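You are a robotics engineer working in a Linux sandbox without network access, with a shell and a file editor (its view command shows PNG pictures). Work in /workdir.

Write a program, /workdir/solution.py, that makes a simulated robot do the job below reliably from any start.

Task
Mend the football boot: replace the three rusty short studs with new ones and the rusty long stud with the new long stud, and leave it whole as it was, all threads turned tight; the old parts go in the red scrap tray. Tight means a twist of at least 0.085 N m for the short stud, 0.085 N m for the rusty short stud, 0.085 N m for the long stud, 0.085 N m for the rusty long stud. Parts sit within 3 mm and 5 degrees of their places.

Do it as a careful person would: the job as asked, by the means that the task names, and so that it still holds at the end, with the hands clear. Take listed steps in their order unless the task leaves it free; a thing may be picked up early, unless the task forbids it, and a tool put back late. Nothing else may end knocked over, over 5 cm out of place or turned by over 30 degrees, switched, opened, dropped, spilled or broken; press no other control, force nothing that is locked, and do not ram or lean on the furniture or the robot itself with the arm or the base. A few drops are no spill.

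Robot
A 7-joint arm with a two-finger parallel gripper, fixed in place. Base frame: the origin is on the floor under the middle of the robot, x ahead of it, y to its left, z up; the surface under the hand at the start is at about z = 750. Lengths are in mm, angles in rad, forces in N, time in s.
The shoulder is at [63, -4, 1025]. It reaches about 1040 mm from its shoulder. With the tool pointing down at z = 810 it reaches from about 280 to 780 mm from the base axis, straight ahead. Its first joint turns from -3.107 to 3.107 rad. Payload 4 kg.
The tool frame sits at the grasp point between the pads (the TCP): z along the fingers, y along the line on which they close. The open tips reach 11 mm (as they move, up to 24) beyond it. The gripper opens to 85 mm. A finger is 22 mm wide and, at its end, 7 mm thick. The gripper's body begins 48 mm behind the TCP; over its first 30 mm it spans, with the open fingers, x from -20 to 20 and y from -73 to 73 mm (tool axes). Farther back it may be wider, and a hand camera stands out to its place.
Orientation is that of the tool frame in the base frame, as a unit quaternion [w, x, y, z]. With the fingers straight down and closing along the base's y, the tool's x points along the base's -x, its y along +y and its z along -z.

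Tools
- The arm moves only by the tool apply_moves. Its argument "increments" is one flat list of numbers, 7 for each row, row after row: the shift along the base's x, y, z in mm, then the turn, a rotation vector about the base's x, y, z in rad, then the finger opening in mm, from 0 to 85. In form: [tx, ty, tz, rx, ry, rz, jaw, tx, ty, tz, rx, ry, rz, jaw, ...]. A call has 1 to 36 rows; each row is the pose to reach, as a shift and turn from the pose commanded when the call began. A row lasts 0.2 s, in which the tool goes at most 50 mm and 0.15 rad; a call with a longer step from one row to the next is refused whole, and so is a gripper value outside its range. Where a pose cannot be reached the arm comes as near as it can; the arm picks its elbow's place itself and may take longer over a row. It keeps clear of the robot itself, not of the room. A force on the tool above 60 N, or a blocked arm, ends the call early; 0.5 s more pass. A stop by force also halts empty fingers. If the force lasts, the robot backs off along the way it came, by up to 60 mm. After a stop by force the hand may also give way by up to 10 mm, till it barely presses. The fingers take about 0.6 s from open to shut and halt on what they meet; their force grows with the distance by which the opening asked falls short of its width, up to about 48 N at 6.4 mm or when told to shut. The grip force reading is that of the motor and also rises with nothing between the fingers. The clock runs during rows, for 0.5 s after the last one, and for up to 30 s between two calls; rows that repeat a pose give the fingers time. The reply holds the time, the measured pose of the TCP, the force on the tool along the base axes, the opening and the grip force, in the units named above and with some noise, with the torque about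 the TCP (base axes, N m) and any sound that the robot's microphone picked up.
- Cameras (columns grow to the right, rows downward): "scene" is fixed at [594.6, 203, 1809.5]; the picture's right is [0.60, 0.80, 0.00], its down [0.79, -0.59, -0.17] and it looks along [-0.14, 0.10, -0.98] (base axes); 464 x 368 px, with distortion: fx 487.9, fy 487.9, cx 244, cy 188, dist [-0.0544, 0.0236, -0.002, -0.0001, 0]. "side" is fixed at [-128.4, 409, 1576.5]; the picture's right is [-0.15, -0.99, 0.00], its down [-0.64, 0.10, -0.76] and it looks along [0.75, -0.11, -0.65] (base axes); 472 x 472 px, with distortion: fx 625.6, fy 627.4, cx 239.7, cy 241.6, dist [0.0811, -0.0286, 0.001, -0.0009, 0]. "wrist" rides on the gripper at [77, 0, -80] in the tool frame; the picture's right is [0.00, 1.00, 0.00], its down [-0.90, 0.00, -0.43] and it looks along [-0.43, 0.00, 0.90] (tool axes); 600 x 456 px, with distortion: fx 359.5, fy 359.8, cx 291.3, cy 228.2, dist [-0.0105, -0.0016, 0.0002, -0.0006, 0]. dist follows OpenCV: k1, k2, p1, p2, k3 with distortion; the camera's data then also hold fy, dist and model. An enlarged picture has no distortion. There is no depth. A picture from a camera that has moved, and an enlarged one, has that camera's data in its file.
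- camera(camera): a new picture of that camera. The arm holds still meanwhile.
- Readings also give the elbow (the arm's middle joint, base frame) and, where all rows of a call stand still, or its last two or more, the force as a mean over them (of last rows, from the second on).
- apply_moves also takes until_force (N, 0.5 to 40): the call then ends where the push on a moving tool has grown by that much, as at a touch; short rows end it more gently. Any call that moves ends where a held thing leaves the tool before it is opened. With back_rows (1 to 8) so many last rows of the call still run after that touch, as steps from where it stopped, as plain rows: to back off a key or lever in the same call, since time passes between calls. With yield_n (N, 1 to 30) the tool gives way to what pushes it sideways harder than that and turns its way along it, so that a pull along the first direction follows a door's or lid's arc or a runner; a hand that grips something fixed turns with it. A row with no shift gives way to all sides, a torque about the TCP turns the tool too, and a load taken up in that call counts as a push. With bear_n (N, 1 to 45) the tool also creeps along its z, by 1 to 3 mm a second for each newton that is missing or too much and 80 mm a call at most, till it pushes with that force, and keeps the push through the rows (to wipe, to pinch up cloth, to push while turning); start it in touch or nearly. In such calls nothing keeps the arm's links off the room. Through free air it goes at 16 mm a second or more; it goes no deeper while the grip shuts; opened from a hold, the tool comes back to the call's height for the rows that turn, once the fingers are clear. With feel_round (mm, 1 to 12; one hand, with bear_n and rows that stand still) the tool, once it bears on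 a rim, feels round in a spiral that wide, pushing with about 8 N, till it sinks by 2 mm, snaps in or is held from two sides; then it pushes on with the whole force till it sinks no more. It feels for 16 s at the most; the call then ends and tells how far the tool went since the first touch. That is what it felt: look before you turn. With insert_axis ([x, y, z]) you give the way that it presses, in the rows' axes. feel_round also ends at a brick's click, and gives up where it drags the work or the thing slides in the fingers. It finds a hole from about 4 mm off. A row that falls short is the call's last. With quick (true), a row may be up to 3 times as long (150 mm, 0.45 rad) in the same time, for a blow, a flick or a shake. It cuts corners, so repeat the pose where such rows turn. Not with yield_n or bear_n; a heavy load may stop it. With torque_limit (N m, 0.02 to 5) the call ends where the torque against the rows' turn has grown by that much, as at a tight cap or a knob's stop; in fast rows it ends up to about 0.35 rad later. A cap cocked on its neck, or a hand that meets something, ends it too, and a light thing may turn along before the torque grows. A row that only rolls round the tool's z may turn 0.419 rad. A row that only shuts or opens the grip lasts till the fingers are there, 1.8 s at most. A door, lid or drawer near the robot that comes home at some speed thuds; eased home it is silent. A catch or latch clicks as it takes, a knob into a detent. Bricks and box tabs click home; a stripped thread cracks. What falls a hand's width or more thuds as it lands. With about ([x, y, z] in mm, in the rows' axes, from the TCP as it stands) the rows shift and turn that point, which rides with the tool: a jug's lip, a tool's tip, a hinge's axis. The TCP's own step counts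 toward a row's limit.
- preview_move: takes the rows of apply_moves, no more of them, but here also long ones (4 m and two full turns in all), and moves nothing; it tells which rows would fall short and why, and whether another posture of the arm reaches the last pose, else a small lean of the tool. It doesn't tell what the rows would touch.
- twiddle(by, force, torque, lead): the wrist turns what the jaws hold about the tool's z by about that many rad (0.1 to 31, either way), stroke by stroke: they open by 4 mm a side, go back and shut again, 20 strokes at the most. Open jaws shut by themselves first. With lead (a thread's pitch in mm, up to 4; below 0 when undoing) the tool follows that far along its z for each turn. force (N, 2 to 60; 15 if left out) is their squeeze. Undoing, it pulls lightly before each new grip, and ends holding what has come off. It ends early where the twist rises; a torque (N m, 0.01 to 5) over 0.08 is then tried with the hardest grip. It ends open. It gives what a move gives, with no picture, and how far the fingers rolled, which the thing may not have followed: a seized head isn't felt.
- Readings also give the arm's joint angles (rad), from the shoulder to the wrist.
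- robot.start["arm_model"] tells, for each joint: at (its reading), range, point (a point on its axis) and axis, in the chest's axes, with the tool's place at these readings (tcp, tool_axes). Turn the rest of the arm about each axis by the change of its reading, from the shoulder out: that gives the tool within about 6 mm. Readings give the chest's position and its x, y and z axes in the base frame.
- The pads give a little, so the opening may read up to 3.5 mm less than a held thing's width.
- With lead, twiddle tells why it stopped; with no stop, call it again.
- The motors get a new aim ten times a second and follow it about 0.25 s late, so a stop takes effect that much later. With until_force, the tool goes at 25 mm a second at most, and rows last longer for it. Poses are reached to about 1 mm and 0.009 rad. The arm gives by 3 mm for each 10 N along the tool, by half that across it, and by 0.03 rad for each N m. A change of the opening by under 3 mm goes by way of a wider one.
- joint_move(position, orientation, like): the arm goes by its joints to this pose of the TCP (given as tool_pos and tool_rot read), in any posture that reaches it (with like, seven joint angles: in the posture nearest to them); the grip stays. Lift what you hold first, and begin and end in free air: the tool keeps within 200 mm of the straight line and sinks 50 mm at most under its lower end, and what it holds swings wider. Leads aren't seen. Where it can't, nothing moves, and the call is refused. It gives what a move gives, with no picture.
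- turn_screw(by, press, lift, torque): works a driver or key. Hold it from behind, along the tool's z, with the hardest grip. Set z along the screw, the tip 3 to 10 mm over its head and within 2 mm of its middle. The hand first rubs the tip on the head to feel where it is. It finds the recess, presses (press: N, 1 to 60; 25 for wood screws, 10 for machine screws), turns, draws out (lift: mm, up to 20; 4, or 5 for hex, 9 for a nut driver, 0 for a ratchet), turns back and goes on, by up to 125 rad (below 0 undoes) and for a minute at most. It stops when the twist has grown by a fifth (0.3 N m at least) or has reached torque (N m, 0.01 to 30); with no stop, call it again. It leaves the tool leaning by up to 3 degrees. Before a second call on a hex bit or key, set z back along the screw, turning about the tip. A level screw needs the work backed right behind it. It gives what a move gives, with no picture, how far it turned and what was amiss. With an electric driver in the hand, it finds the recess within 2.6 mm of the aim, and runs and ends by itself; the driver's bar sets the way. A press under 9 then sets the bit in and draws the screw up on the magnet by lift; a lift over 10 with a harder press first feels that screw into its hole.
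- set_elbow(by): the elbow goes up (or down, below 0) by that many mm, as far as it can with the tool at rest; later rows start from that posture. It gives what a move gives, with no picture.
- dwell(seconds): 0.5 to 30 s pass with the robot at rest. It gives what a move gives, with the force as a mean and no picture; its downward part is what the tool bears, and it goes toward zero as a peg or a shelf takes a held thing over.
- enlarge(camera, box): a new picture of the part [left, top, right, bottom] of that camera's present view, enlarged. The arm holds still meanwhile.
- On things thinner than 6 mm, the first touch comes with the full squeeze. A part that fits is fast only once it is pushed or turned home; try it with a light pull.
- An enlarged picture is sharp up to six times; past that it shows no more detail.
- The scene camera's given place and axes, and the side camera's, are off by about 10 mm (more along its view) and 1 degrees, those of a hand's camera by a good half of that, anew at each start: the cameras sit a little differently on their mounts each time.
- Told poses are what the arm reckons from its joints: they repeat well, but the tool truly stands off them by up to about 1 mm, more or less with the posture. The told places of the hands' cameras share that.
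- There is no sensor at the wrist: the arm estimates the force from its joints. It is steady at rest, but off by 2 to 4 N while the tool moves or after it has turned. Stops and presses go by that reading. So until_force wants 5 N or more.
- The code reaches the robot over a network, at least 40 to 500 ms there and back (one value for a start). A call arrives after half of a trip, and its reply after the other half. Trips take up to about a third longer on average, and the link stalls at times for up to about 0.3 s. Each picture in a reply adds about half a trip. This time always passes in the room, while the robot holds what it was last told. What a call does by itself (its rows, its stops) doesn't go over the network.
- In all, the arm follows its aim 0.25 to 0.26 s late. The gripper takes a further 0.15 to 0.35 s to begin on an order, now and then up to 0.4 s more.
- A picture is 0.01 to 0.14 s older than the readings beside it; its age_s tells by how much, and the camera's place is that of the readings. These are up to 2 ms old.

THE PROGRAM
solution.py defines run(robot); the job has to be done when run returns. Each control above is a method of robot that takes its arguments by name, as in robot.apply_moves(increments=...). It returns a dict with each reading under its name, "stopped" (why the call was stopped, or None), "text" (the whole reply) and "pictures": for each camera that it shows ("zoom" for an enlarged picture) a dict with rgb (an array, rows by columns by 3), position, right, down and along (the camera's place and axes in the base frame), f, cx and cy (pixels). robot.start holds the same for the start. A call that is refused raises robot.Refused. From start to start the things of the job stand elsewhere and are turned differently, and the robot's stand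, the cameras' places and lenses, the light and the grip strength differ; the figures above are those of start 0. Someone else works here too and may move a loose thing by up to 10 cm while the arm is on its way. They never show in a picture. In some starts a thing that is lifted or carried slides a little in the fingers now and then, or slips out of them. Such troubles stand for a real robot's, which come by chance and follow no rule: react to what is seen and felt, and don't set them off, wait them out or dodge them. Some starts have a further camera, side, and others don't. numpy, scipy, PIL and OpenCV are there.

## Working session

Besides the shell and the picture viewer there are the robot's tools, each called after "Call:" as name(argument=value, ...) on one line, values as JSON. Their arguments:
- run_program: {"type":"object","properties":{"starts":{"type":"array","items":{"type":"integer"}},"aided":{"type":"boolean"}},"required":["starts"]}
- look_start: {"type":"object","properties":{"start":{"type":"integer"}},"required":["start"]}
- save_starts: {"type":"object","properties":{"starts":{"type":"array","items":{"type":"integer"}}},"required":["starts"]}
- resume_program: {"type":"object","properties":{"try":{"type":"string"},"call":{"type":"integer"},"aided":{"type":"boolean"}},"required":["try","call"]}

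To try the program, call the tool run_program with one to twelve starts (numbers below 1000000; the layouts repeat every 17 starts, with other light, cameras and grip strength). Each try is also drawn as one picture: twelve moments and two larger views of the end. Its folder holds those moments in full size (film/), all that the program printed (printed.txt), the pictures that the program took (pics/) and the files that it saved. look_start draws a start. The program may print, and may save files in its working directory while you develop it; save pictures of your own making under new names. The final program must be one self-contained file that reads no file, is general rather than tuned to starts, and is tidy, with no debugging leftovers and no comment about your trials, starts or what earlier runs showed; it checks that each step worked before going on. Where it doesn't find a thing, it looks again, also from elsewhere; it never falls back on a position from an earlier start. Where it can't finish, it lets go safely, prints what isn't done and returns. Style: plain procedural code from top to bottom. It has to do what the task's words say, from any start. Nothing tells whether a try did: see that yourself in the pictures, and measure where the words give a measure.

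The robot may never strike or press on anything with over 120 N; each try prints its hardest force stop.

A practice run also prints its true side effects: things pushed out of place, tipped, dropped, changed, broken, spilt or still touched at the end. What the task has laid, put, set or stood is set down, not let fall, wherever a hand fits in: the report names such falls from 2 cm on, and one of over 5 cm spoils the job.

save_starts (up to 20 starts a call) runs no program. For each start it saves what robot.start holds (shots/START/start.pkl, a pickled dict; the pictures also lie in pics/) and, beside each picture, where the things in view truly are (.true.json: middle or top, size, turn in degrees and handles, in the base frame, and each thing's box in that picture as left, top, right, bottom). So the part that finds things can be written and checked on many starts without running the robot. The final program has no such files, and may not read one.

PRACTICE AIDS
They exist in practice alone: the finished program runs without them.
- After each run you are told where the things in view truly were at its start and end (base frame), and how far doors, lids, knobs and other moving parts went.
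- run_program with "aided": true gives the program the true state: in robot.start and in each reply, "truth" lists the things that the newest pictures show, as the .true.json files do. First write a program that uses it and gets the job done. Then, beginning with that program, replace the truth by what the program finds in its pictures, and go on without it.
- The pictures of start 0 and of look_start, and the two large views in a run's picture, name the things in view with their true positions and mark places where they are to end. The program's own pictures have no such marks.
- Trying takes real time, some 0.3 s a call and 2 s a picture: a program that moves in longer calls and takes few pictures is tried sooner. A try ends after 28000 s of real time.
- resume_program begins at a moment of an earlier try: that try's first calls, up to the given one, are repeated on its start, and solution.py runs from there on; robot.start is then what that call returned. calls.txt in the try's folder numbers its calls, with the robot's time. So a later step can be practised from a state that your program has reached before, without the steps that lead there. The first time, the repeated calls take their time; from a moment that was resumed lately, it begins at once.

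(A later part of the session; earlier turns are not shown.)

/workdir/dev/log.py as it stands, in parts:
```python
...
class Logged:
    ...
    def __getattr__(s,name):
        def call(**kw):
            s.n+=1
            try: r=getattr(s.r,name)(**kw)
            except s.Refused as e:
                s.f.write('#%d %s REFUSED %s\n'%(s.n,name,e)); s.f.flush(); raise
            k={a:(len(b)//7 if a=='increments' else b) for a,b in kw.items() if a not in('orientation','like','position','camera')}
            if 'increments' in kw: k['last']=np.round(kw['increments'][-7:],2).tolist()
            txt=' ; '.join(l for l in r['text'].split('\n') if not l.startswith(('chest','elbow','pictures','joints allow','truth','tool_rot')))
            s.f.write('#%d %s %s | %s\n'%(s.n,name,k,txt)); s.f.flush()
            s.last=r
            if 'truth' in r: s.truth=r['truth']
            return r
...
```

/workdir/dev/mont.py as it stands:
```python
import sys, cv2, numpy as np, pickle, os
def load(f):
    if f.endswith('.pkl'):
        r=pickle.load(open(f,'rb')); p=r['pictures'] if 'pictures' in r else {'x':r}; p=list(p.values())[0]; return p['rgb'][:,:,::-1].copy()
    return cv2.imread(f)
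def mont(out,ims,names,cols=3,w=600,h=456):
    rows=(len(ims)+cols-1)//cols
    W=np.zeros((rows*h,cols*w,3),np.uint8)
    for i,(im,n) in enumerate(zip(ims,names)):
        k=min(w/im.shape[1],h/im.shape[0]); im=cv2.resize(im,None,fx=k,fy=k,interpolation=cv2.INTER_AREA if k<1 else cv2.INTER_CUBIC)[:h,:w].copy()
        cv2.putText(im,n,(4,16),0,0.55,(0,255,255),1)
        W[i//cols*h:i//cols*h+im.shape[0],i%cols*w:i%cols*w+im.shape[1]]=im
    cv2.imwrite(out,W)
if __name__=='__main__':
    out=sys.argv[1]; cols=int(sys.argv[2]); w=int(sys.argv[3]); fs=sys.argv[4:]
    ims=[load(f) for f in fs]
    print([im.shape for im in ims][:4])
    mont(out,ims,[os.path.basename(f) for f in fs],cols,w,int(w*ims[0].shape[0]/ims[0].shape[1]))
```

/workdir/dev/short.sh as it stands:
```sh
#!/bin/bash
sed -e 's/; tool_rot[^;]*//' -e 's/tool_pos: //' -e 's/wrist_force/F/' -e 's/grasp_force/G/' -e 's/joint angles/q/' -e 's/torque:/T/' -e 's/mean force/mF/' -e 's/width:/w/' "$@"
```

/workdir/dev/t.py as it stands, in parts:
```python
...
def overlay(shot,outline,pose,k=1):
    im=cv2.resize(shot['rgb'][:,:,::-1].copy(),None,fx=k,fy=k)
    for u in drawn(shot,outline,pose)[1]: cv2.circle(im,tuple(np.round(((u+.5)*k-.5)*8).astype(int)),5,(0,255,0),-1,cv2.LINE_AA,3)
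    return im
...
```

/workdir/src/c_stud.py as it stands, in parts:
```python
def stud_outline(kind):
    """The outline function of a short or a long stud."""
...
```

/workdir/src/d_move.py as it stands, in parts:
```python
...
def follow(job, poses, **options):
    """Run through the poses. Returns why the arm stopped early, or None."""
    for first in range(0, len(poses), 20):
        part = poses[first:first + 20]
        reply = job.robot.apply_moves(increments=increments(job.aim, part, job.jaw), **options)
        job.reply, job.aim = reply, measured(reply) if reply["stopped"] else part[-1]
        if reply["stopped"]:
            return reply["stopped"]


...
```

Call:
run_program(starts=[2,8], aided=true)

```text
start 2: the program crashed; ended at 131 s after 92 calls; force stops 0; side effects: stud is still touched; picture: runs/013_start2/film.png
truly, at the start (base frame, mm): short stud middle [513.0, 152.0, 761.0], turned 89.0 degrees; short stud middle [559.0, 233.0, 775.0], turned -90.0 degrees; short stud middle [549.0, -36.0, 918.0], turned 0.0 degrees; short stud middle [589.0, 195.0, 775.0], turned -90.0 degrees; long stud middle [619.0, 233.0, 778.0], turned -90.0 degrees; long stud middle [599.0, 94.0, 922.0], turned 0.0 degrees; rusty short stud middle [555.0, -88.0, 918.0], turned 0.0 degrees; rusty short stud middle [601.0, -88.0, 918.0], turned 0.0 degrees; rusty short stud middle [607.0, -36.0, 918.0], turned 0.0 degrees; rusty long stud middle [556.0, 94.0, 922.0], turned 0.0 degrees; scrap tray top [582.0, -205.0, 754.0], turned -90.0 degrees
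truly, at the end (base frame, mm): short stud middle [514.0, 152.0, 762.0], turned 89.0 degrees; short stud middle [559.0, 233.0, 775.0], turned -90.0 degrees; short stud middle [549.0, -36.0, 918.0], turned 0.0 degrees; short stud middle [589.0, 195.0, 775.0], turned -90.0 degrees; long stud middle [619.0, 233.0, 778.0], turned -90.0 degrees; long stud middle [599.0, 94.0, 922.0], turned 0.0 degrees; rusty short stud middle [555.0, -88.0, 918.0], turned 0.0 degrees; rusty short stud middle [601.0, -88.0, 918.0], turned 0.0 degrees; rusty short stud middle [607.0, -36.0, 918.0], turned 0.0 degrees; rusty long stud middle [556.0, 94.0, 922.0], turned 0.0 degrees; scrap tray top [582.0, -205.0, 754.0], turned -90.0 degrees; stud rack middle [574.0, 214.0, 760.0], turned -90.0 degrees; open clear jar middle [687.0, 122.0, 792.0], turned 90.0 degrees; white water mister middle [585.0, 309.0, 854.0], turned 90.0 degrees; amber soap bottle middle [688.0, 232.0, 818.0], turned 60.0 degrees; water mister trigger middle [585.0, 283.0, 915.0], turned to -0.0 degrees (shut 0.0, open 22.0)
truly, parts that move: conditioner bottle pump slides from 0 (shut) to 11 (open) mm: -0 at the start, -0 to -0 on the way, -0 at the end; water mister trigger turns from 0 (shut) to 22 (open) degrees: -0 at the start, -0 to -0 on the way, -0 at the end; white foam cleaner bottle pump slides from 0 (shut) to 11 (open) mm: -0 at the start, -0 to -0 on the way, -0 at the end; amber soap bottle pump slides from 0 (shut) to 11 (open) mm: -0 at the start, -0 to -0 on the way, -0 at the end; acetone dish pump slides from 0 (shut) to 6 (open) mm: -0 at the start, -0 to -0 on the way, -0 at the end
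Traceback (most recent call last):
  File "solution.py", line 1095, in run
    print(kind,persist(job,shift_one,job.kindx if 0 else kind), round(job.reply['t']))
               ~~~~~~~^^^^^^^^^^^^^^^^^^^^^^^^^^^^^^^^^^^^^^^^
  File "solution.py", line 961, in persist
    step(job, *arguments)
    ~~~~^^^^^^^^^^^^^^^^^
  File "solution.py", line 1091, in shift_one
    if not job.held: pick_up(job,kind,False)
                     ~~~~~~~^^^^^^^^^^^^^^^^
  File "solution.py", line 847, in pick_up
    job.spots.remove(spot)
    ~~~~~~~~~~~~~~~~^^^^^^
ValueError: The truth value of an array with more than one element is ambiguous. Use a.any() or a.all()

start 8: the program ran to its end; ended at 229 s after 143 calls; force stops 0; side effects: stud is still touched; picture: runs/013_start8/film.png
truly, at the start (base frame, mm): short stud middle [480.0, -210.0, 761.0], turned -65.0 degrees; short stud middle [561.0, 60.0, 775.0], turned -93.0 degrees; short stud middle [549.0, -186.0, 918.0], turned 0.0 degrees; short stud middle [589.0, 21.0, 775.0], turned -93.0 degrees; long stud middle [621.0, 57.0, 778.0], turned -93.0 degrees; long stud middle [600.0, -56.0, 922.0], turned 0.0 degrees; rusty short stud middle [555.0, -238.0, 918.0], turned 0.0 degrees; rusty short stud middle [601.0, -238.0, 918.0], turned 0.0 degrees; rusty short stud middle [607.0, -186.0, 918.0], turned 0.0 degrees; rusty long stud middle [557.0, -56.0, 922.0], turned 0.0 degrees; scrap tray top [589.0, -323.0, 754.0], turned -179.0 degrees; water mister trigger middle [585.0, 133.0, 915.0], turned to -0.0 degrees (shut 0.0, open 22.0); white water mister middle [585.0, 159.0, 854.0], turned 90.0 degrees; amber soap bottle pump middle [688.0, 80.0, 907.0], slid to -0.0 (shut 0.0, open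 11.0); lid middle [723.0, 21.0, 901.0], turned 15.0 degrees; stud rack middle [575.0, 40.0, 760.0], turned -93.0 degrees
truly, at the end (base frame, mm): short stud middle [590.0, -344.0, 956.0], turned -127.0 degrees; short stud middle [561.0, 60.0, 775.0], turned -93.0 degrees; short stud middle [549.0, -186.0, 918.0], turned 0.0 degrees; short stud middle [589.0, 21.0, 775.0], turned -93.0 degrees; long stud middle [621.0, 57.0, 778.0], turned -93.0 degrees; long stud middle [600.0, -56.0, 922.0], turned 0.0 degrees; rusty short stud middle [555.0, -238.0, 918.0], turned 0.0 degrees; rusty short stud middle [601.0, -238.0, 918.0], turned 0.0 degrees; rusty short stud middle [607.0, -186.0, 918.0], turned 0.0 degrees; rusty long stud middle [557.0, -56.0, 922.0], turned 0.0 degrees; scrap tray top [588.0, -322.0, 754.0], turned -179.0 degrees; white foam cleaner bottle pump middle [720.0, -396.0, 947.0], slid to -0.0 (shut 0.0, open 11.0); conditioner bottle pump middle [690.0, -269.0, 897.0], slid to -0.0 (shut 0.0, open 11.0); lid middle [746.0, -303.0, 921.0], turned 78.0 degrees; white foam cleaner bottle middle [719.0, -395.0, 864.0], turned 100.0 degrees; lid middle [695.0, -352.0, 819.0], turned 90.0 degrees
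truly, parts that move: water mister trigger turns from 0 (shut) to 22 (open) degrees: -0 at the start, -0 to -0 on the way, -0 at the end; amber soap bottle pump slides from 0 (shut) to 11 (open) mm: -0 at the start, -0 to -0 on the way, -0 at the end; conditioner bottle pump slides from 0 (shut) to 11 (open) mm: -0 at the start, -0 to -0 on the way, -0 at the end; white foam cleaner bottle pump slides from 0 (shut) to 11 (open) mm: -0 at the start, -0 to -0 on the way, -0 at the end; acetone dish pump slides from 0 (shut) to 6 (open) mm: -0 at the start, -0 to -0 on the way, -0 at the end
shift one: the stud touches nothing
shift one: the stud touches nothing
shift one: the stud touches nothing
shift one: the stud touches nothing
shift one: the stud touches nothing
short False 229
```

```bash
cd /workdir; sed -n '/identify id008/,$p' runs/013_start8/log.txt | dev/short.sh | sed -e 's/; T \[[^]]*\]//' -e "s/'increments'/n/" -e 's/apply_moves/mv/' | cut -c1-330 | head -48; grep ">>" runs/013_start2/log.txt | tail -5
```

```text
    >> identify id008 [479.89, -209.4, 764.76] short False 0.59 -0.01 [479.74, -209.33, 756.67] tilt 0.0 TRUTH short stud err [-0.3, 0.7, 0.7] yaw -65.0(26) tilt 0(0) cpu 1.49
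#84 preview_move {n: 9, 'last': [-4.46, 122.14, -63.05, -0.66, -0.39, -0.14, 28.0]} | every row is in reach
    >> plan [475.24, -206.26, 784.14] roll -7.83 pitch 30.0 far [475.24, -206.26, 978.85] gap 12.0 cpu 0.37
#85 mv {n: 8, 'last': [-4.46, 122.14, -63.05, -0.66, -0.39, -0.14, 28.0]} | t: 93.3 ; [475.2, -205.3, 979.1] ; F: [-1.3, -1.4, 0.0]  ; w 28.3 ; G: 0.0 ; q: [0.213, 0.168, 0.702, 2.098, -0.091, 0.401, -0.072]
#86 mv {n: 7, 'until_force': 15, 'last': [0.04, -0.96, -159.96, -0.0, -0.0, 0.0, 28.0]} | t: 100.4 ; [474.9, -206.3, 819.1] ; F: [1.0, -0.5, -0.9]  ; w 28.3 ; G: 0.1 ; q: [-0.354, 0.536, 0.059, 2.302, -0.304, -0.225, 0.112]
#87 enlarge {'box': [222, 256, 358, 359]} | 4.39 times; it has an f, cx and cy of its own
#88 mv {n: 2, 'until_force': 15, 'last': [0.38, -0.34, -24.96, -0.0, 0.01, -0.0, 28.0]} | t: 102.3 ; [475.1, -206.5, 793.9] ; F: [-0.1, 1.5, -0.1]  ; w 28.3 ; G: 0.1 ; q: [-0.368, 0.613, 0.035, 2.309, -0.291, -0.305, 0.094]
#89 mv {n: 2, 'until_force': 15, 'last': [0.18, -0.14, -9.76, 0.0, -0.0, -0.0, 28.0]} | t: 103.5 ; [475.8, -206.7, 784.2] ; F: [-0.8, -0.7, 0.7]  ; w 28.3 ; G: 0.0 ; q: [-0.377, 0.644, 0.023, 2.309, -0.284, -0.339, 0.086]
#90 mv {n: 2, 'until_force': 15, 'last': [-0.52, 0.06, -0.06, 0.0, -0.0, -0.0, 28.0]} | t: 104.4 ; [475.1, -206.8, 784.1] ; F: [0.5, -0.5, -0.1]  ; w 28.3 ; G: 0.1 ; q: [-0.389, 0.642, 0.014, 2.307, -0.279, -0.332, 0.08]
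#91 mv {n: 1, 'last': [0.0, 0.0, 0.0, 0.0, 0.0, 0.0, 0.0]} | t: 105.8 ; [475.4, -206.6, 784.3] ; F: [0.6, -0.5, 0.5] ; mF: [0.51, -0.57, 0.46]  ; w 16.1 ; G: 42.7 ; q: [-0.387, 0.642, 0.016, 2.306, -0.281, -0.33, 0.08]
    >> close009 moved [0.03, -0.41, 0.0] score 0.5 width 16.1 TRUTH short stud err [-0.2, 0.3, 0.7] yaw -65.0(26) tilt 0(0)
#92 mv {n: 10, 'last': [0.14, 0.54, 194.75, 0.0, 0.0, 0.0, 0.0]} | t: 108.4 ; [475.2, -206.6, 979.3] ; F: [0.7, 0.4, 1.2]  ; w 16.1 ; G: 42.7 ; q: [0.216, 0.169, 0.71, 2.098, -0.103, 0.4, -0.065]
#93 enlarge {'box': [217, 267, 361, 377]} | 4.11 times; it has an f, cx and cy of its own
    >> hold010 [-8.85, 0.0, 26.55] -> [-10.26, 0.0, 27.26] pitch 29.81 -> 29.71 best 0.46 TRUTH short stud err [0.1, 0.8, -0.5] yaw -65.0(25) tilt 0(0)
#94 mv {n: 6, 'last': [65.14, -102.29, 29.28, 0.16, 0.25, 0.04, 0.0]} | t: 110.4 ; [540.2, -308.8, 1008.0] ; F: [-0.1, -1.7, 0.7]  ; w 16.1 ; G: 42.4 ; q: [-0.211, 0.532, 0.614, 1.372, -0.375, 1.115, 0.29]
#95 enlarge {'box': [0, 0, 600, 456]} | 0.98 times; it has an f, cx and cy of its own
#96 preview_move {n: 10, 'last': [49.67, -43.21, -29.15, 0.21, 0.11, -1.05, 0.0]} | every row is in reach
    >> plan [589.87, -352.01, 787.79] roll -59.35 pitch 0.0 far [589.87, -352.01, 978.85] gap 7.63 cpu 1.13
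#97 mv {n: 11, 'last': [49.67, -43.21, -29.15, 0.21, 0.11, -1.05, 0.0]} | t: 114.5 ; [590.4, -351.3, 978.9] ; F: [-0.6, -0.2, 0.2]  ; w 16.1 ; G: 42.8 ; q: [-0.349, 0.923, 0.757, 0.742, -0.578, 1.625, -0.791]
#98 mv {n: 7, 'until_force': 15, 'last': [-0.53, -0.71, -156.11, 0.0, -0.0, 0.0, 0.0]} | t: 121.5 ; [589.4, -351.7, 823.0] ; F: [1.8, 0.4, -0.9]  ; w 16.1 ; G: 43.0 ; q: [-0.295, 1.049, 0.728, 1.033, -0.646, 1.265, -0.686]
#99 enlarge {'box': [218, 270, 361, 378]} | 4.19 times; it has an f, cx and cy of its own
    >> hold011 [-10.26, 0.0, 27.26] -> [-11.58, 0.0, 28.7] pitch 29.71 -> 35.71 best 0.52 TRUTH short stud err [-0.2, 1.9, -1.7] yaw -127.0(-28) tilt 30(36)
#100 mv {n: 2, 'until_force': 15, 'last': [0.6, 1.44, -23.72, -0.1, 0.0, -0.0, 0.0]} | t: 123.4 ; [590.0, -350.5, 799.0] ; F: [-1.0, -0.4, 1.6]  ; w 16.1 ; G: 42.9 ; q: [-0.215, 1.063, 0.759, 1.129, -0.627, 1.124, -0.712]
#101 mv {n: 20, 'until_force': 9, 'last': [0.0, 0.0, -16.0, 0.0, 0.0, 0.0, 0.0]} | t: 128.0 ; [590.8, -351.2, 788.3] ; F: [-2.7, 0.2, 7.7]  ; w 16.1 ; G: 43.2 ; q: [-0.222, 1.079, 0.75, 1.131, -0.634, 1.107, -0.709]
    >> TROUBLE ('the stud touches nothing',)
#102 mv {n: 10, 'last': [-0.13, -1.51, 195.85, 0.0, -0.0, 0.0, 0.0]} | t: 130.5 ; [589.6, -352.8, 979.5] ; F: [0.2, -1.2, -0.8]  ; w 16.1 ; G: 42.5 ; q: [-0.262, 0.895, 0.817, 0.84, -0.529, 1.525, -0.798]
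#103 mv {n: 11, 'last': [-49.0, 59.89, 29.08, -0.11, -0.07, 1.08, 0.0]} | t: 133.3 ; [541.8, -292.4, 1008.1] ; F: [-0.9, -1.1, -1.5]  ; w 16.1 ; G: 42.9 ; q: [-0.176, 0.513, 0.614, 1.401, -0.363, 1.101, 0.276]
#104 enlarge {'box': [0, 0, 600, 456]} | 0.98 times; it has an f, cx and cy of its own
#105 preview_move {n: 10, 'last': [49.03, -59.42, -29.25, 0.21, 0.12, -1.06, 0.0]} | every row is in reach
    >> plan [590.83, -351.82, 789.45] roll -59.28 pitch 0.0 far [590.83, -351.82, 978.85] gap 7.43 cpu 1.08
#106 mv {n: 11, 'last': [49.03, -59.42, -29.25, 0.21, 0.12, -1.06, 0.0]} | t: 137.3 ; [589.7, -352.1, 978.7] ; F: [-0.7, -1.2, 0.9]  ; w 16.1 ; G: 42.9 ; q: [-0.347, 0.929, 0.777, 0.74, -0.593, 1.63, -0.775]
#107 mv {n: 7, 'until_force': 15, 'last': [1.13, 0.28, -154.25, -0.0, -0.0, -0.01, 0.0]} | t: 144.3 ; [591.2, -351.5, 824.4] ; F: [1.0, 0.9, -1.8]  ; w 16.1 ; G: 42.9 ; q: [-0.295, 1.054, 0.74, 1.023, -0.661, 1.278, -0.677]
#108 enlarge {'box': [219, 268, 360, 375]} | 4.23 times; it has an f, cx and cy of its own
    >> hold012 [-11.58, 0.0, 28.7] -> [-11.63, 0.0, 28.74] pitch 35.71 -> 35.69 best 0.52 TRUTH short stud err [-0.3, 1.3, -1.2] yaw -126.0(-28) tilt 30(36)
#109 mv {n: 2, 'until_force': 15, 'last': [-0.4, -0.38, -25.91, -0.0, -0.0, 0.0, 0.0]} | t: 146.3 ; [590.5, -351.7, 798.6] ; F: [-0.4, 0.6, 0.8]  ; w 16.1 ; G: 43.0 ; q: [-0.291, 1.079, 0.726, 1.059, -0.674, 1.215, -0.661]
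#110 mv {n: 20, 'until_force': 9, 'last': [0.0, 0.0, -16.0, 0.0, 0.0, 0.0, 0.0]} | t: 150.9 ; [591.0, -352.6, 787.3] ; F: [-0.7, -1.3, 6.7]  ; w 16.1 ; G: 42.5 ; q: [-0.295, 1.093, 0.717, 1.066, -0.681, 1.19, -0.654]
    >> TROUBLE ('the stud touches nothing',)
#111 mv {n: 10, 'last': [0.33, -0.12, 196.25, 0.0, 0.0, -0.0, 0.0]} | t: 153.4 ; [591.3, -352.4, 979.1] ; F: [0.2, -1.3, -0.4]  ; w 16.1 ; G: 42.7 ; q: [-0.347, 0.925, 0.771, 0.742, -0.592, 1.625, -0.78]
#112 mv {n: 11, 'last': [-51.03, 59.91, 29.48, -0.21, -0.11, 1.07, 0.0]} | t: 156.2 ; [540.1, -291.7, 1008.8] ; F: [0.1, -1.4, -1.7]  ; w 16.1 ; G: 42.6 ; q: [-0.155, 0.51, 0.635, 1.41, -0.365, 1.096, 0.281]
#113 enlarge {'box': [0, 0, 600, 456]} | 0.98 times; it has an f, cx and cy of its own
#114 preview_move {n: 10, 'last': [48.37, -61.73, -29.95, 0.22, 0.11, -1.07, 0.0]} | every row is in reach
    >> plan [588.47, -353.43, 789.49] roll -59.27 pitch 0.0 far [588.47, -353.43, 978.85] gap 8.31 cpu 1.17
#115 mv {n: 12, 'last': [48.37, -61.73, -29.95, 0.22, 0.11, -1.07, 0.0]} | t: 160.5 ; [588.1, -353.6, 977.5] ; F: [0.3, -0.2, -1.3]  ; w 16.1 ; G: 43.2 ; q: [-0.344, 0.927, 0.796, 0.756, -0.613, 1.623, -0.766]
#116 mv {n: 7, 'until_force': 15, 'last': [0.37, 0.17, -153.01, -0.0, 0.0, -0.0, 0.0]} | t: 167.4 ; [588.9, -353.6, 825.0] ; F: [-1.1, -1.5, -0.1]  ; w 16.1 ; G: 42.8 ; q: [-0.29, 1.056, 0.757, 1.026, -0.67, 1.281, -0.674]
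#117 enlarge {'box': [219, 268, 360, 375]} | 4.23 times; it has an f, cx and cy of its own
    >> hold013 [-11.63, 0.0, 28.74] -> [-11.72, 0.0, 28.89] pitch 35.69 -> 35.29 best 0.49 TRUTH short stud err [-0.7, 1.2, -1.8] yaw -127.0(-28) tilt 30(35)
#118 mv {n: 2, 'until_force': 15, 'last': [-0.41, -0.13, -26.44, 0.01, -0.0, -0.01, 0.0]} | t: 169.4 ; [588.5, -353.8, 799.0] ; F: [0.0, 0.8, -1.9]  ; w 16.1 ; G: 42.7 ; q: [-0.295, 1.084, 0.74, 1.054, -0.689, 1.229, -0.663]
#119 mv {n: 2, 'until_force': 15, 'last': [-0.01, 0.07, -0.44, 0.0, 0.0, 0.0, 0.0]} | t: 170.4 ; [588.5, -353.9, 798.9] ; F: [0.2, 0.4, 1.0]  ; w 16.1 ; G: 43.3 ; q: [-0.3, 1.089, 0.738, 1.04, -0.688, 1.243, -0.667]
    >> identify id006 [556.19, -88.05, 920.28] short True 0.65 0.27 [555.51, -88.75, 912.7] tilt 0.0 TRUTH rusty short stud err [0.5, -0.7, -0.3] yaw 0.0(30) tilt 0(0) cpu 0.32
    >> identify id007 [557.4, 94.02, 923.15] long True 0.61 0.27 [557.29, 93.3, 913.03] tilt 0.0 TRUTH rusty long stud err [1.3, -0.7, -0.5] yaw 0.0(30) tilt 0(0) cpu 0.28
    >> identify id008 [514.37, 150.34, 764.46] short False 0.63 -0.01 [514.17, 150.97, 756.58] tilt 0.0 TRUTH short stud err [1.2, -1.0, 0.6] yaw 89.0(59) tilt 0(0) cpu 0.27
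    >> plan [513.75, 155.44, 784.12] roll 76.44 pitch -20.0 far [513.75, 155.44, 980.55] gap 11.34 cpu 1.06
    >> close009 moved [-0.46, 0.4, 0.0] score 0.65 width 18.4 TRUTH short stud err [-0.3, -0.6, -0.4] yaw 89.0(59) tilt 3(0)
```

```bash
cd /workdir; cat > dev/t18.py <<'E'
exec(open('/workdir/dev/t.py').read())
ims=[]
for f in sys.argv[1:]:
    d=pickle.load(open(f,'rb')); s=d['shots'][0]; o=stud_outline(d['kind'])
    ims+= [s['rgb'][:,:,::-1],overlay(s,o,d['before']),overlay(s,o,d['after'])]
ims=[cv2.resize(i,(500,380)) for i in ims]
cv2.imwrite('/workdir/my/m.png',np.vstack([np.hstack(ims[i:i+3]) for i in range(0,len(ims),3)]))
E
python3 dev/t18.py runs/013_start8/close009.pkl runs/013_start8/hold010.pkl runs/013_start8/hold011.pkl
```

```text
(no output)
```

View /workdir/my/m.png

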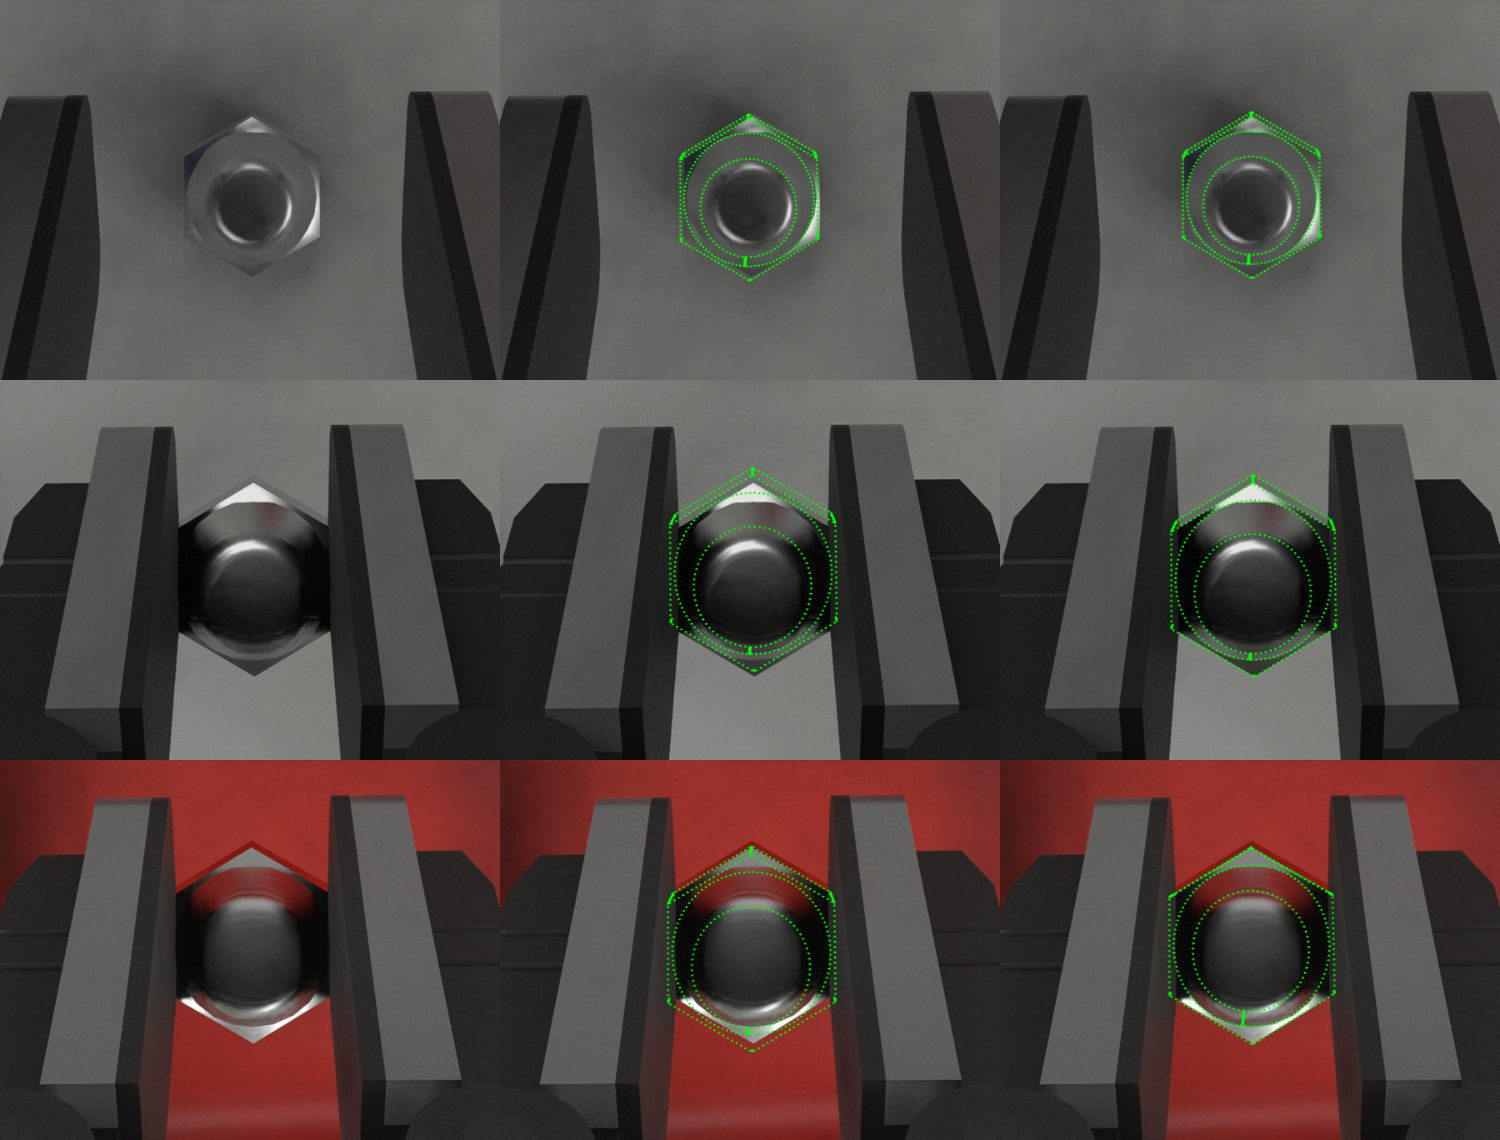

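```bash
cd /workdir && ls && wc -l src/*.py && cat src/a_head.py src/b_edges.py src/c_stud.py
```

```text
dev
my
pics
runs
shots
solution.py
src
start0
tools_dump.py
  114 src/a_head.py
  134 src/b_edges.py
   28 src/c_stud.py
  109 src/d_move.py
  114 src/e_scene.py
  117 src/f_clear.py
  117 src/g_look.py
  117 src/h_hand.py
  139 src/i_job.py
   12 src/z_run.py
 1001 total
"""Replace the rusty studs of a football boot with new ones. Lengths in mm, angles in rad."""
from types import SimpleNamespace

import cv2
import numpy as np
from scipy.spatial import cKDTree
from scipy.spatial.transform import Rotation

DEG = np.pi / 180
UP = np.array([0.0, 0.0, 1.0])
TABLE, TRAY_FLOOR, TRAY_RIM = 750.0, 754.0, 778.0
SHOULDER, UPPER_ARM, FOREARM, TOOL_LENGTH = np.array([60.0, 0.0, 1025.0]), 420.8, 314.3, 309.5

# A stud's frame lies in the underside of its hexagon, with z toward the tip and y across the flats.
FLAT, HEX, SHANK, SHANK_RADIUS, TIP_RADIUS, PITCH = 8.05, 8.0, 6.0, 2.5, 5.4, 0.8
CONE_BASE, TIP_DROP, HEX_LOW = 7.65, 1.25, 0.4
LENGTH = {"short": 16.0, "long": 23.0}
RESTING_TILTS = {"short": (0, 49, 90, 112, 180), "long": (0, 101, 180)}
THREAD = 4.8
TWIST = 0.2

# The hand, in the tool frame.
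LENS = np.array([77.0, 0.0, -80.0])
GIVEN_MOUNT = np.array([[0, -0.9025, -0.4307, 77], [1, 0, 0, 0], [0, -0.4307, 0.9025, -80], [0, 0, 0, 1]])
BORDER = 300
SURVEY = 420.0
OPEN, ROOM = 28, 12.0
# The opened hand as rounded prisms: middle x, half x, half y, rounding, middle z, half z, margin.
HAND = np.array([(0, 11, 21.5, 0, 6, 18.5, 1), (0, 11, 28, 0, 0, 12, 2), (0, 14, 42, 0, -18.5, 6.5, 4),
                 (0, 14, 53, 0, -32.5, 7.5, 4), (0, 14, 60, 0, -47.5, 7.5, 4), (0, 14, 67, 0, -67.5, 12.5, 4),
                 (0, 20, 29, 0, -38, 22, 4), (0, 20, 45, 0, -81.5, 21.5, 4), (0, 0, 0, 38, -122, 19, 4),
                 (0, 0, 0, 46, -250, 110, 4), (83, 18, 13, 0, -104.5, 17.5, 4), (54, 16, 6, 0, -120, 12, 4),
                 (57, 22, 47, 0, -158, 17, 4), (-42.5, 11.5, 18, 0, -103.5, 20.5, 4)])
PAD_HALF, PAD_LONG, PAD_THICK, PAD_SKIN, PAD_CORNER, PAD_GAP = 11.0, 37.3, 6.6, 1.55, 4.85, 0.15


# ---------------------------------------------------------------- geometry

def spin(vector):
    return Rotation.from_rotvec(vector).as_matrix()


def frame(place=(0, 0, 0), turn=np.eye(3)):
    pose = np.eye(4)
    pose[:3, :3], pose[:3, 3] = turn, place
    return pose


def carry(pose, points):
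    return np.asarray(points, float) @ pose[:3, :3].T + pose[:3, 3]


def wrap(angle):
    return (angle + np.pi) % (2 * np.pi) - np.pi


def bearing(vector):
    return np.arctan2(vector[1], vector[0])


def azimuth(point):
    return bearing(point - SHOULDER)


def apart(a, b):
    return np.linalg.norm(a - b, axis=-1)


def unit(vectors):
    return vectors / (np.linalg.norm(vectors, axis=-1, keepdims=True) + 1e-12)


def fingertip(opening):
    """How far the fingertips reach beyond the TCP."""
    return np.sqrt(57.5 ** 2 - (opening / 2 - 5.7) ** 2) - 33.0


def swing_between(a, b):
    """The least rotation, as a vector, that takes one unit vector to another."""
    axis = np.cross(a, b)
    return unit(axis) * np.arctan2(np.linalg.norm(axis), a @ b)


def tilt_of(pose):
    return np.arccos(np.clip(pose[2, 2], -1, 1))


def hand_turn(heading, lean=(0, 0, 0)):
    """The tool pointing down with its camera toward heading, then leaned by a rotation vector."""
    return spin(lean) @ spin(heading * UP) @ np.diag([1.0, -1, -1])


def pitched(heading, pitch):
    """The tool leaned in the plane of its camera; a pitch above zero raises the camera."""
    return hand_turn(heading, level(heading - 90 * DEG) * pitch)


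def heading_and_lean(pose):
    lean = swing_between(-UP, pose[:3, 2])
    return bearing(spin(-lean) @ pose[:3, 0]), lean


def shifted(pose, shift):
    return frame(shift) @ pose


def turned(pose, pivot, angle):
    """The pose turned about the upright through a pivot."""
    return frame(pivot, spin(angle * UP)) @ shifted(pose, -pivot)


def level(angle):
    return np.array([np.cos(angle), np.sin(angle), 0.0])


# ---------------------------------------------------------------- pictures and edge models

def project(shot, points):
    local = (points - shot["pose"][:3, 3]) @ shot["pose"][:3, :3]
    return shot["centre"] + shot["f"] * local[..., :2] / local[..., 2:]


def on_level(shot, pixels, height):
    """Where the rays through these pixels meet a level plane."""
    flat = (np.asarray(pixels, float) - shot["centre"]) / shot["f"]
    rays = np.concatenate([flat, np.ones_like(flat[..., :1])], -1) @ shot["pose"][:3, :3].T
    eye = shot["pose"][:3, 3]
    return eye + rays * (height - eye[2]) / rays[..., 2:]


def edges(shot):
    """Thin edges as vectors of twice their normal's angle, of length near 1 where they are clear."""
    if "edges" not in shot:
        light = np.log(shot["rgb"].astype(np.float32) + 30)
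        fine, coarse = (cv2.GaussianBlur(light, (0, 0), blur) for blur in (1.3, 4.0))
        gx, gy, bx, by = (cv2.Sobel(image, -1, *order, scale=1 / 8)
                          for image in (fine, fine - coarse) for order in ((1, 0), (0, 1)))
        c, s = (gx * gx - gy * gy).mean(2), (2 * gx * gy).mean(2)
        size, angle = np.hypot(c, s), np.arctan2(s, c) / 2
        sharp = np.clip((gx * bx + gy * by).mean(2) - 0.2 * size, 0, size)
        floor = 4 * np.median(size) + 1e-6
        v, u = np.indices(size.shape, dtype=np.float32)
        for side in (-1, 1):
            sharp *= size >= cv2.remap(size, u + side * np.cos(angle), v + side * np.sin(angle), cv2.INTER_LINEAR)
        shot["edges"] = np.dstack([np.cos(2 * angle), np.sin(2 * angle)]) * (sharp / (sharp + floor))[..., None]
    return shot["edges"]


def strokes(lines, spacing=0.5):
    """Points along straight lines, each given by its two ends, and their directions."""
    points, tangents = [], []
    for a, b in np.asarray(lines, float):
        count = max(1, round(np.linalg.norm(b - a) / spacing))
        points.append(a + np.outer((np.arange(count) + 0.5) / count, b - a))
        tangents.append(np.tile(unit(b - a), (count, 1)))
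    return np.concatenate(points), np.concatenate(tangents)


def ring(radius, height, sides=36):
    angles = np.linspace(0, 2 * np.pi, sides + 1)
    corners = np.c_[radius * np.cos(angles), radius * np.sin(angles), np.full(sides + 1, height)]
    return list(zip(corners[:-1], corners[1:]))


def drawn(shot, outline, pose):
    """A model's edge points in view: their places in the model, their pixels and their normals."""
    points, tangents = outline(shot, pose)
    pixels = project(shot, carry(pose, points))
    along = unit(project(shot, carry(pose, points + 0.1 * tangents)) - pixels)
    return points, pixels, along[:, ::-1] * [-1, 1]


def doubled(normals):
    return np.c_[normals[:, 0] ** 2 - normals[:, 1] ** 2, 2 * normals[:, 0] * normals[:, 1]]


def profile(shot, pixels, normals, offsets):
    """How well the picture's edges agree with each model point, at offsets along its normal."""
    if "soft" not in shot:
        shot["soft"] = cv2.GaussianBlur(edges(shot), (0, 0), 1.0) * 2.5
    spots = (pixels[:, None] + offsets[:, None] * normals[:, None]).astype(np.float32)
    found = cv2.remap(shot["soft"], spots[..., 0], spots[..., 1], cv2.INTER_LINEAR)
    return (found * doubled(normals)[:, None]).sum(2)


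def slide(shot, outline, pose, reach, blur=3.0):
    """Shift a model's outline over the picture by up to reach mm. Returns the best score and the shift in pixels."""
    if blur not in shot:
        small = cv2.GaussianBlur(edges(shot), (0, 0), blur)[::2, ::2] * 2.5 * blur
        shot[blur] = cv2.copyMakeBorder(small, *[BORDER] * 4, cv2.BORDER_CONSTANT)
    points, pixels, normals = drawn(shot, outline, pose)
    cells = np.round(pixels / 2).astype(int) + BORDER
    low, high = cells.min(0), cells.max(0) + 1
    margin = int(reach / 2 * shot["f"] / np.linalg.norm(carry(pose, points[0]) - shot["pose"][:3, 3]))
    if min(low) < margin or np.any(high + margin > shot[blur].shape[1::-1]):
        return 0.0, np.zeros(2)
    stencil = np.zeros((*(high - low)[::-1], 2), np.float32)
    np.add.at(stencil, tuple((cells - low).T[::-1]), doubled(normals) / len(cells))
    window = shot[blur][low[1] - margin:high[1] + margin, low[0] - margin:high[0] + margin]
    _, score, _, at = cv2.minMaxLoc(cv2.matchTemplate(window, stencil, cv2.TM_CCORR))
    return score, 2.0 * (np.array(at) - margin)


def snap(shots, outline, pose, freedom, reaches=(8, 5, 3, 2, 2)):
    """Pull a model onto the edges of the pictures. Each row of freedom is a likely shift and turn
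    about the model's origin, in base axes. Returns the pose and the share of the outline found."""
    freedom, start = np.asarray(freedom, float), pose

    def moved(amounts):
        step = amounts @ freedom
        return frame(start[:3, 3] + step[:3], spin(step[3:]) @ start[:3, :3])

    amounts = np.zeros(len(freedom))
    for reach in reaches:
        offsets = np.arange(-reach, reach + 0.1, 0.25)
        slopes, gaps, weights = [], [], []
        for shot in shots:
            points, pixels, normals = drawn(shot, outline, moved(amounts))
            fit = profile(shot, pixels, normals, offsets) * (1 - 0.3 * (offsets / reach) ** 2)
            gaps.append(offsets[fit.argmax(1)])
            weights.append(np.clip(fit.max(1), 0, 1) ** 2)
            nudged = [project(shot, carry(moved(amounts + e), points)) for e in 0.01 * np.eye(len(freedom))]
            slopes.append(100 * ((np.array(nudged) - pixels) * normals).sum(2).T)
        slopes, gaps, weights = map(np.concatenate, (slopes, gaps, weights))
        step = np.zeros(len(freedom))
        for _ in range(6):
            weighted = slopes.T * 0.1 * weights / (1 + ((gaps - slopes @ step) / (0.35 * reach)) ** 2)
            step = np.linalg.solve(weighted @ slopes + np.eye(len(step)), weighted @ gaps - amounts)
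        amounts = amounts + step
    found = [profile(shot, *drawn(shot, outline, moved(amounts))[1:], np.linspace(-1.5, 1.5, 7)) for shot in shots]
    return moved(amounts), float(np.clip(np.concatenate(found).max(1), -1, 1).mean())


def pad_outline(shot, pose):
    """The edges of the two finger pads that the hand camera sees, from the camera's given place."""
    end, bend = fingertip(shot["opening"]), PAD_CORNER
    top, lines = end - PAD_LONG, []
    brow = (PAD_HALF - 0.16 * bend, end - 0.46 * bend)
    for side in (-1, 1):
        face, skin, back = side * (shot["opening"] / 2 + PAD_GAP + np.array([0, PAD_SKIN, PAD_THICK]))
        lines += [((PAD_HALF, y, top), (PAD_HALF, y, end - bend)) for y in (face, skin, back)]
        lines += [((x, face, z), (x, back, z)) for x, z in ((PAD_HALF, top), brow, brow)]
        lines += [((PAD_HALF - bend, face, end), (bend - PAD_HALF, face, end)),
                  ((-PAD_HALF, face, end - bend), (-PAD_HALF, face, top)),
                  ((-PAD_HALF, face, top), (PAD_HALF, face, top))]
    points, tangents = strokes(lines)
    return points - LENS, tangents


def stud_outline(kind):
    """The outline function of a short or a long stud."""
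    length, corner, base = LENGTH[kind], FLAT / np.cos(30 * DEG), CONE_BASE
    slope = (base - TIP_RADIUS) / (length - TIP_DROP - HEX)
    upper, lower = ring(corner, HEX, 6), ring(corner, HEX_LOW, 6)
    lines = upper + lower + [(a[0], b[0]) for a, b in zip(upper, lower)]
    fixed = strokes(lines + ring(base, HEX) + ring(TIP_RADIUS, length - TIP_DROP) + ring(SHANK_RADIUS, -SHANK, 18))
    flats = np.array([[0, 1], [0.866, 0.5], [0.866, -0.5]]).T

    def outline(shot, pose):
        eye = carry(np.linalg.inv(pose), shot["pose"][:3, 3])
        flanks = []
        for radius, low, high, taper in ((base, HEX, length - TIP_DROP, slope), (SHANK_RADIUS, -SHANK, 0, 0)):
            graze = np.arccos(np.clip((radius - taper * (eye[2] - low)) / np.hypot(*eye[:2]), -1, 1))
            for angle in bearing(eye) + np.array([-graze, graze]):
                out = np.array([np.cos(angle), np.sin(angle), 0])
                flanks.append((radius * out + low * UP, (radius - taper * (high - low)) * out + high * UP))
        points, tangents = map(np.concatenate, zip(fixed, strokes(flanks)))
        sight = points[:, None] + unit(eye - points)[:, None] * np.arange(1, 22, 1.2)[:, None]
        z, across = sight[..., 2], np.hypot(sight[..., 0], sight[..., 1])
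        solid = (z > 0) & (z < HEX) & (abs(sight[..., :2] @ flats).max(-1) < FLAT - 0.1)
        solid |= (z >= HEX) & (z < length - TIP_DROP) & (across < base - slope * (z - HEX) - 0.1)
        solid |= (z > -SHANK) & (z <= 0) & (across < SHANK_RADIUS - 0.1)
        return points[~solid.any(1)], tangents[~solid.any(1)]

    return outline
```

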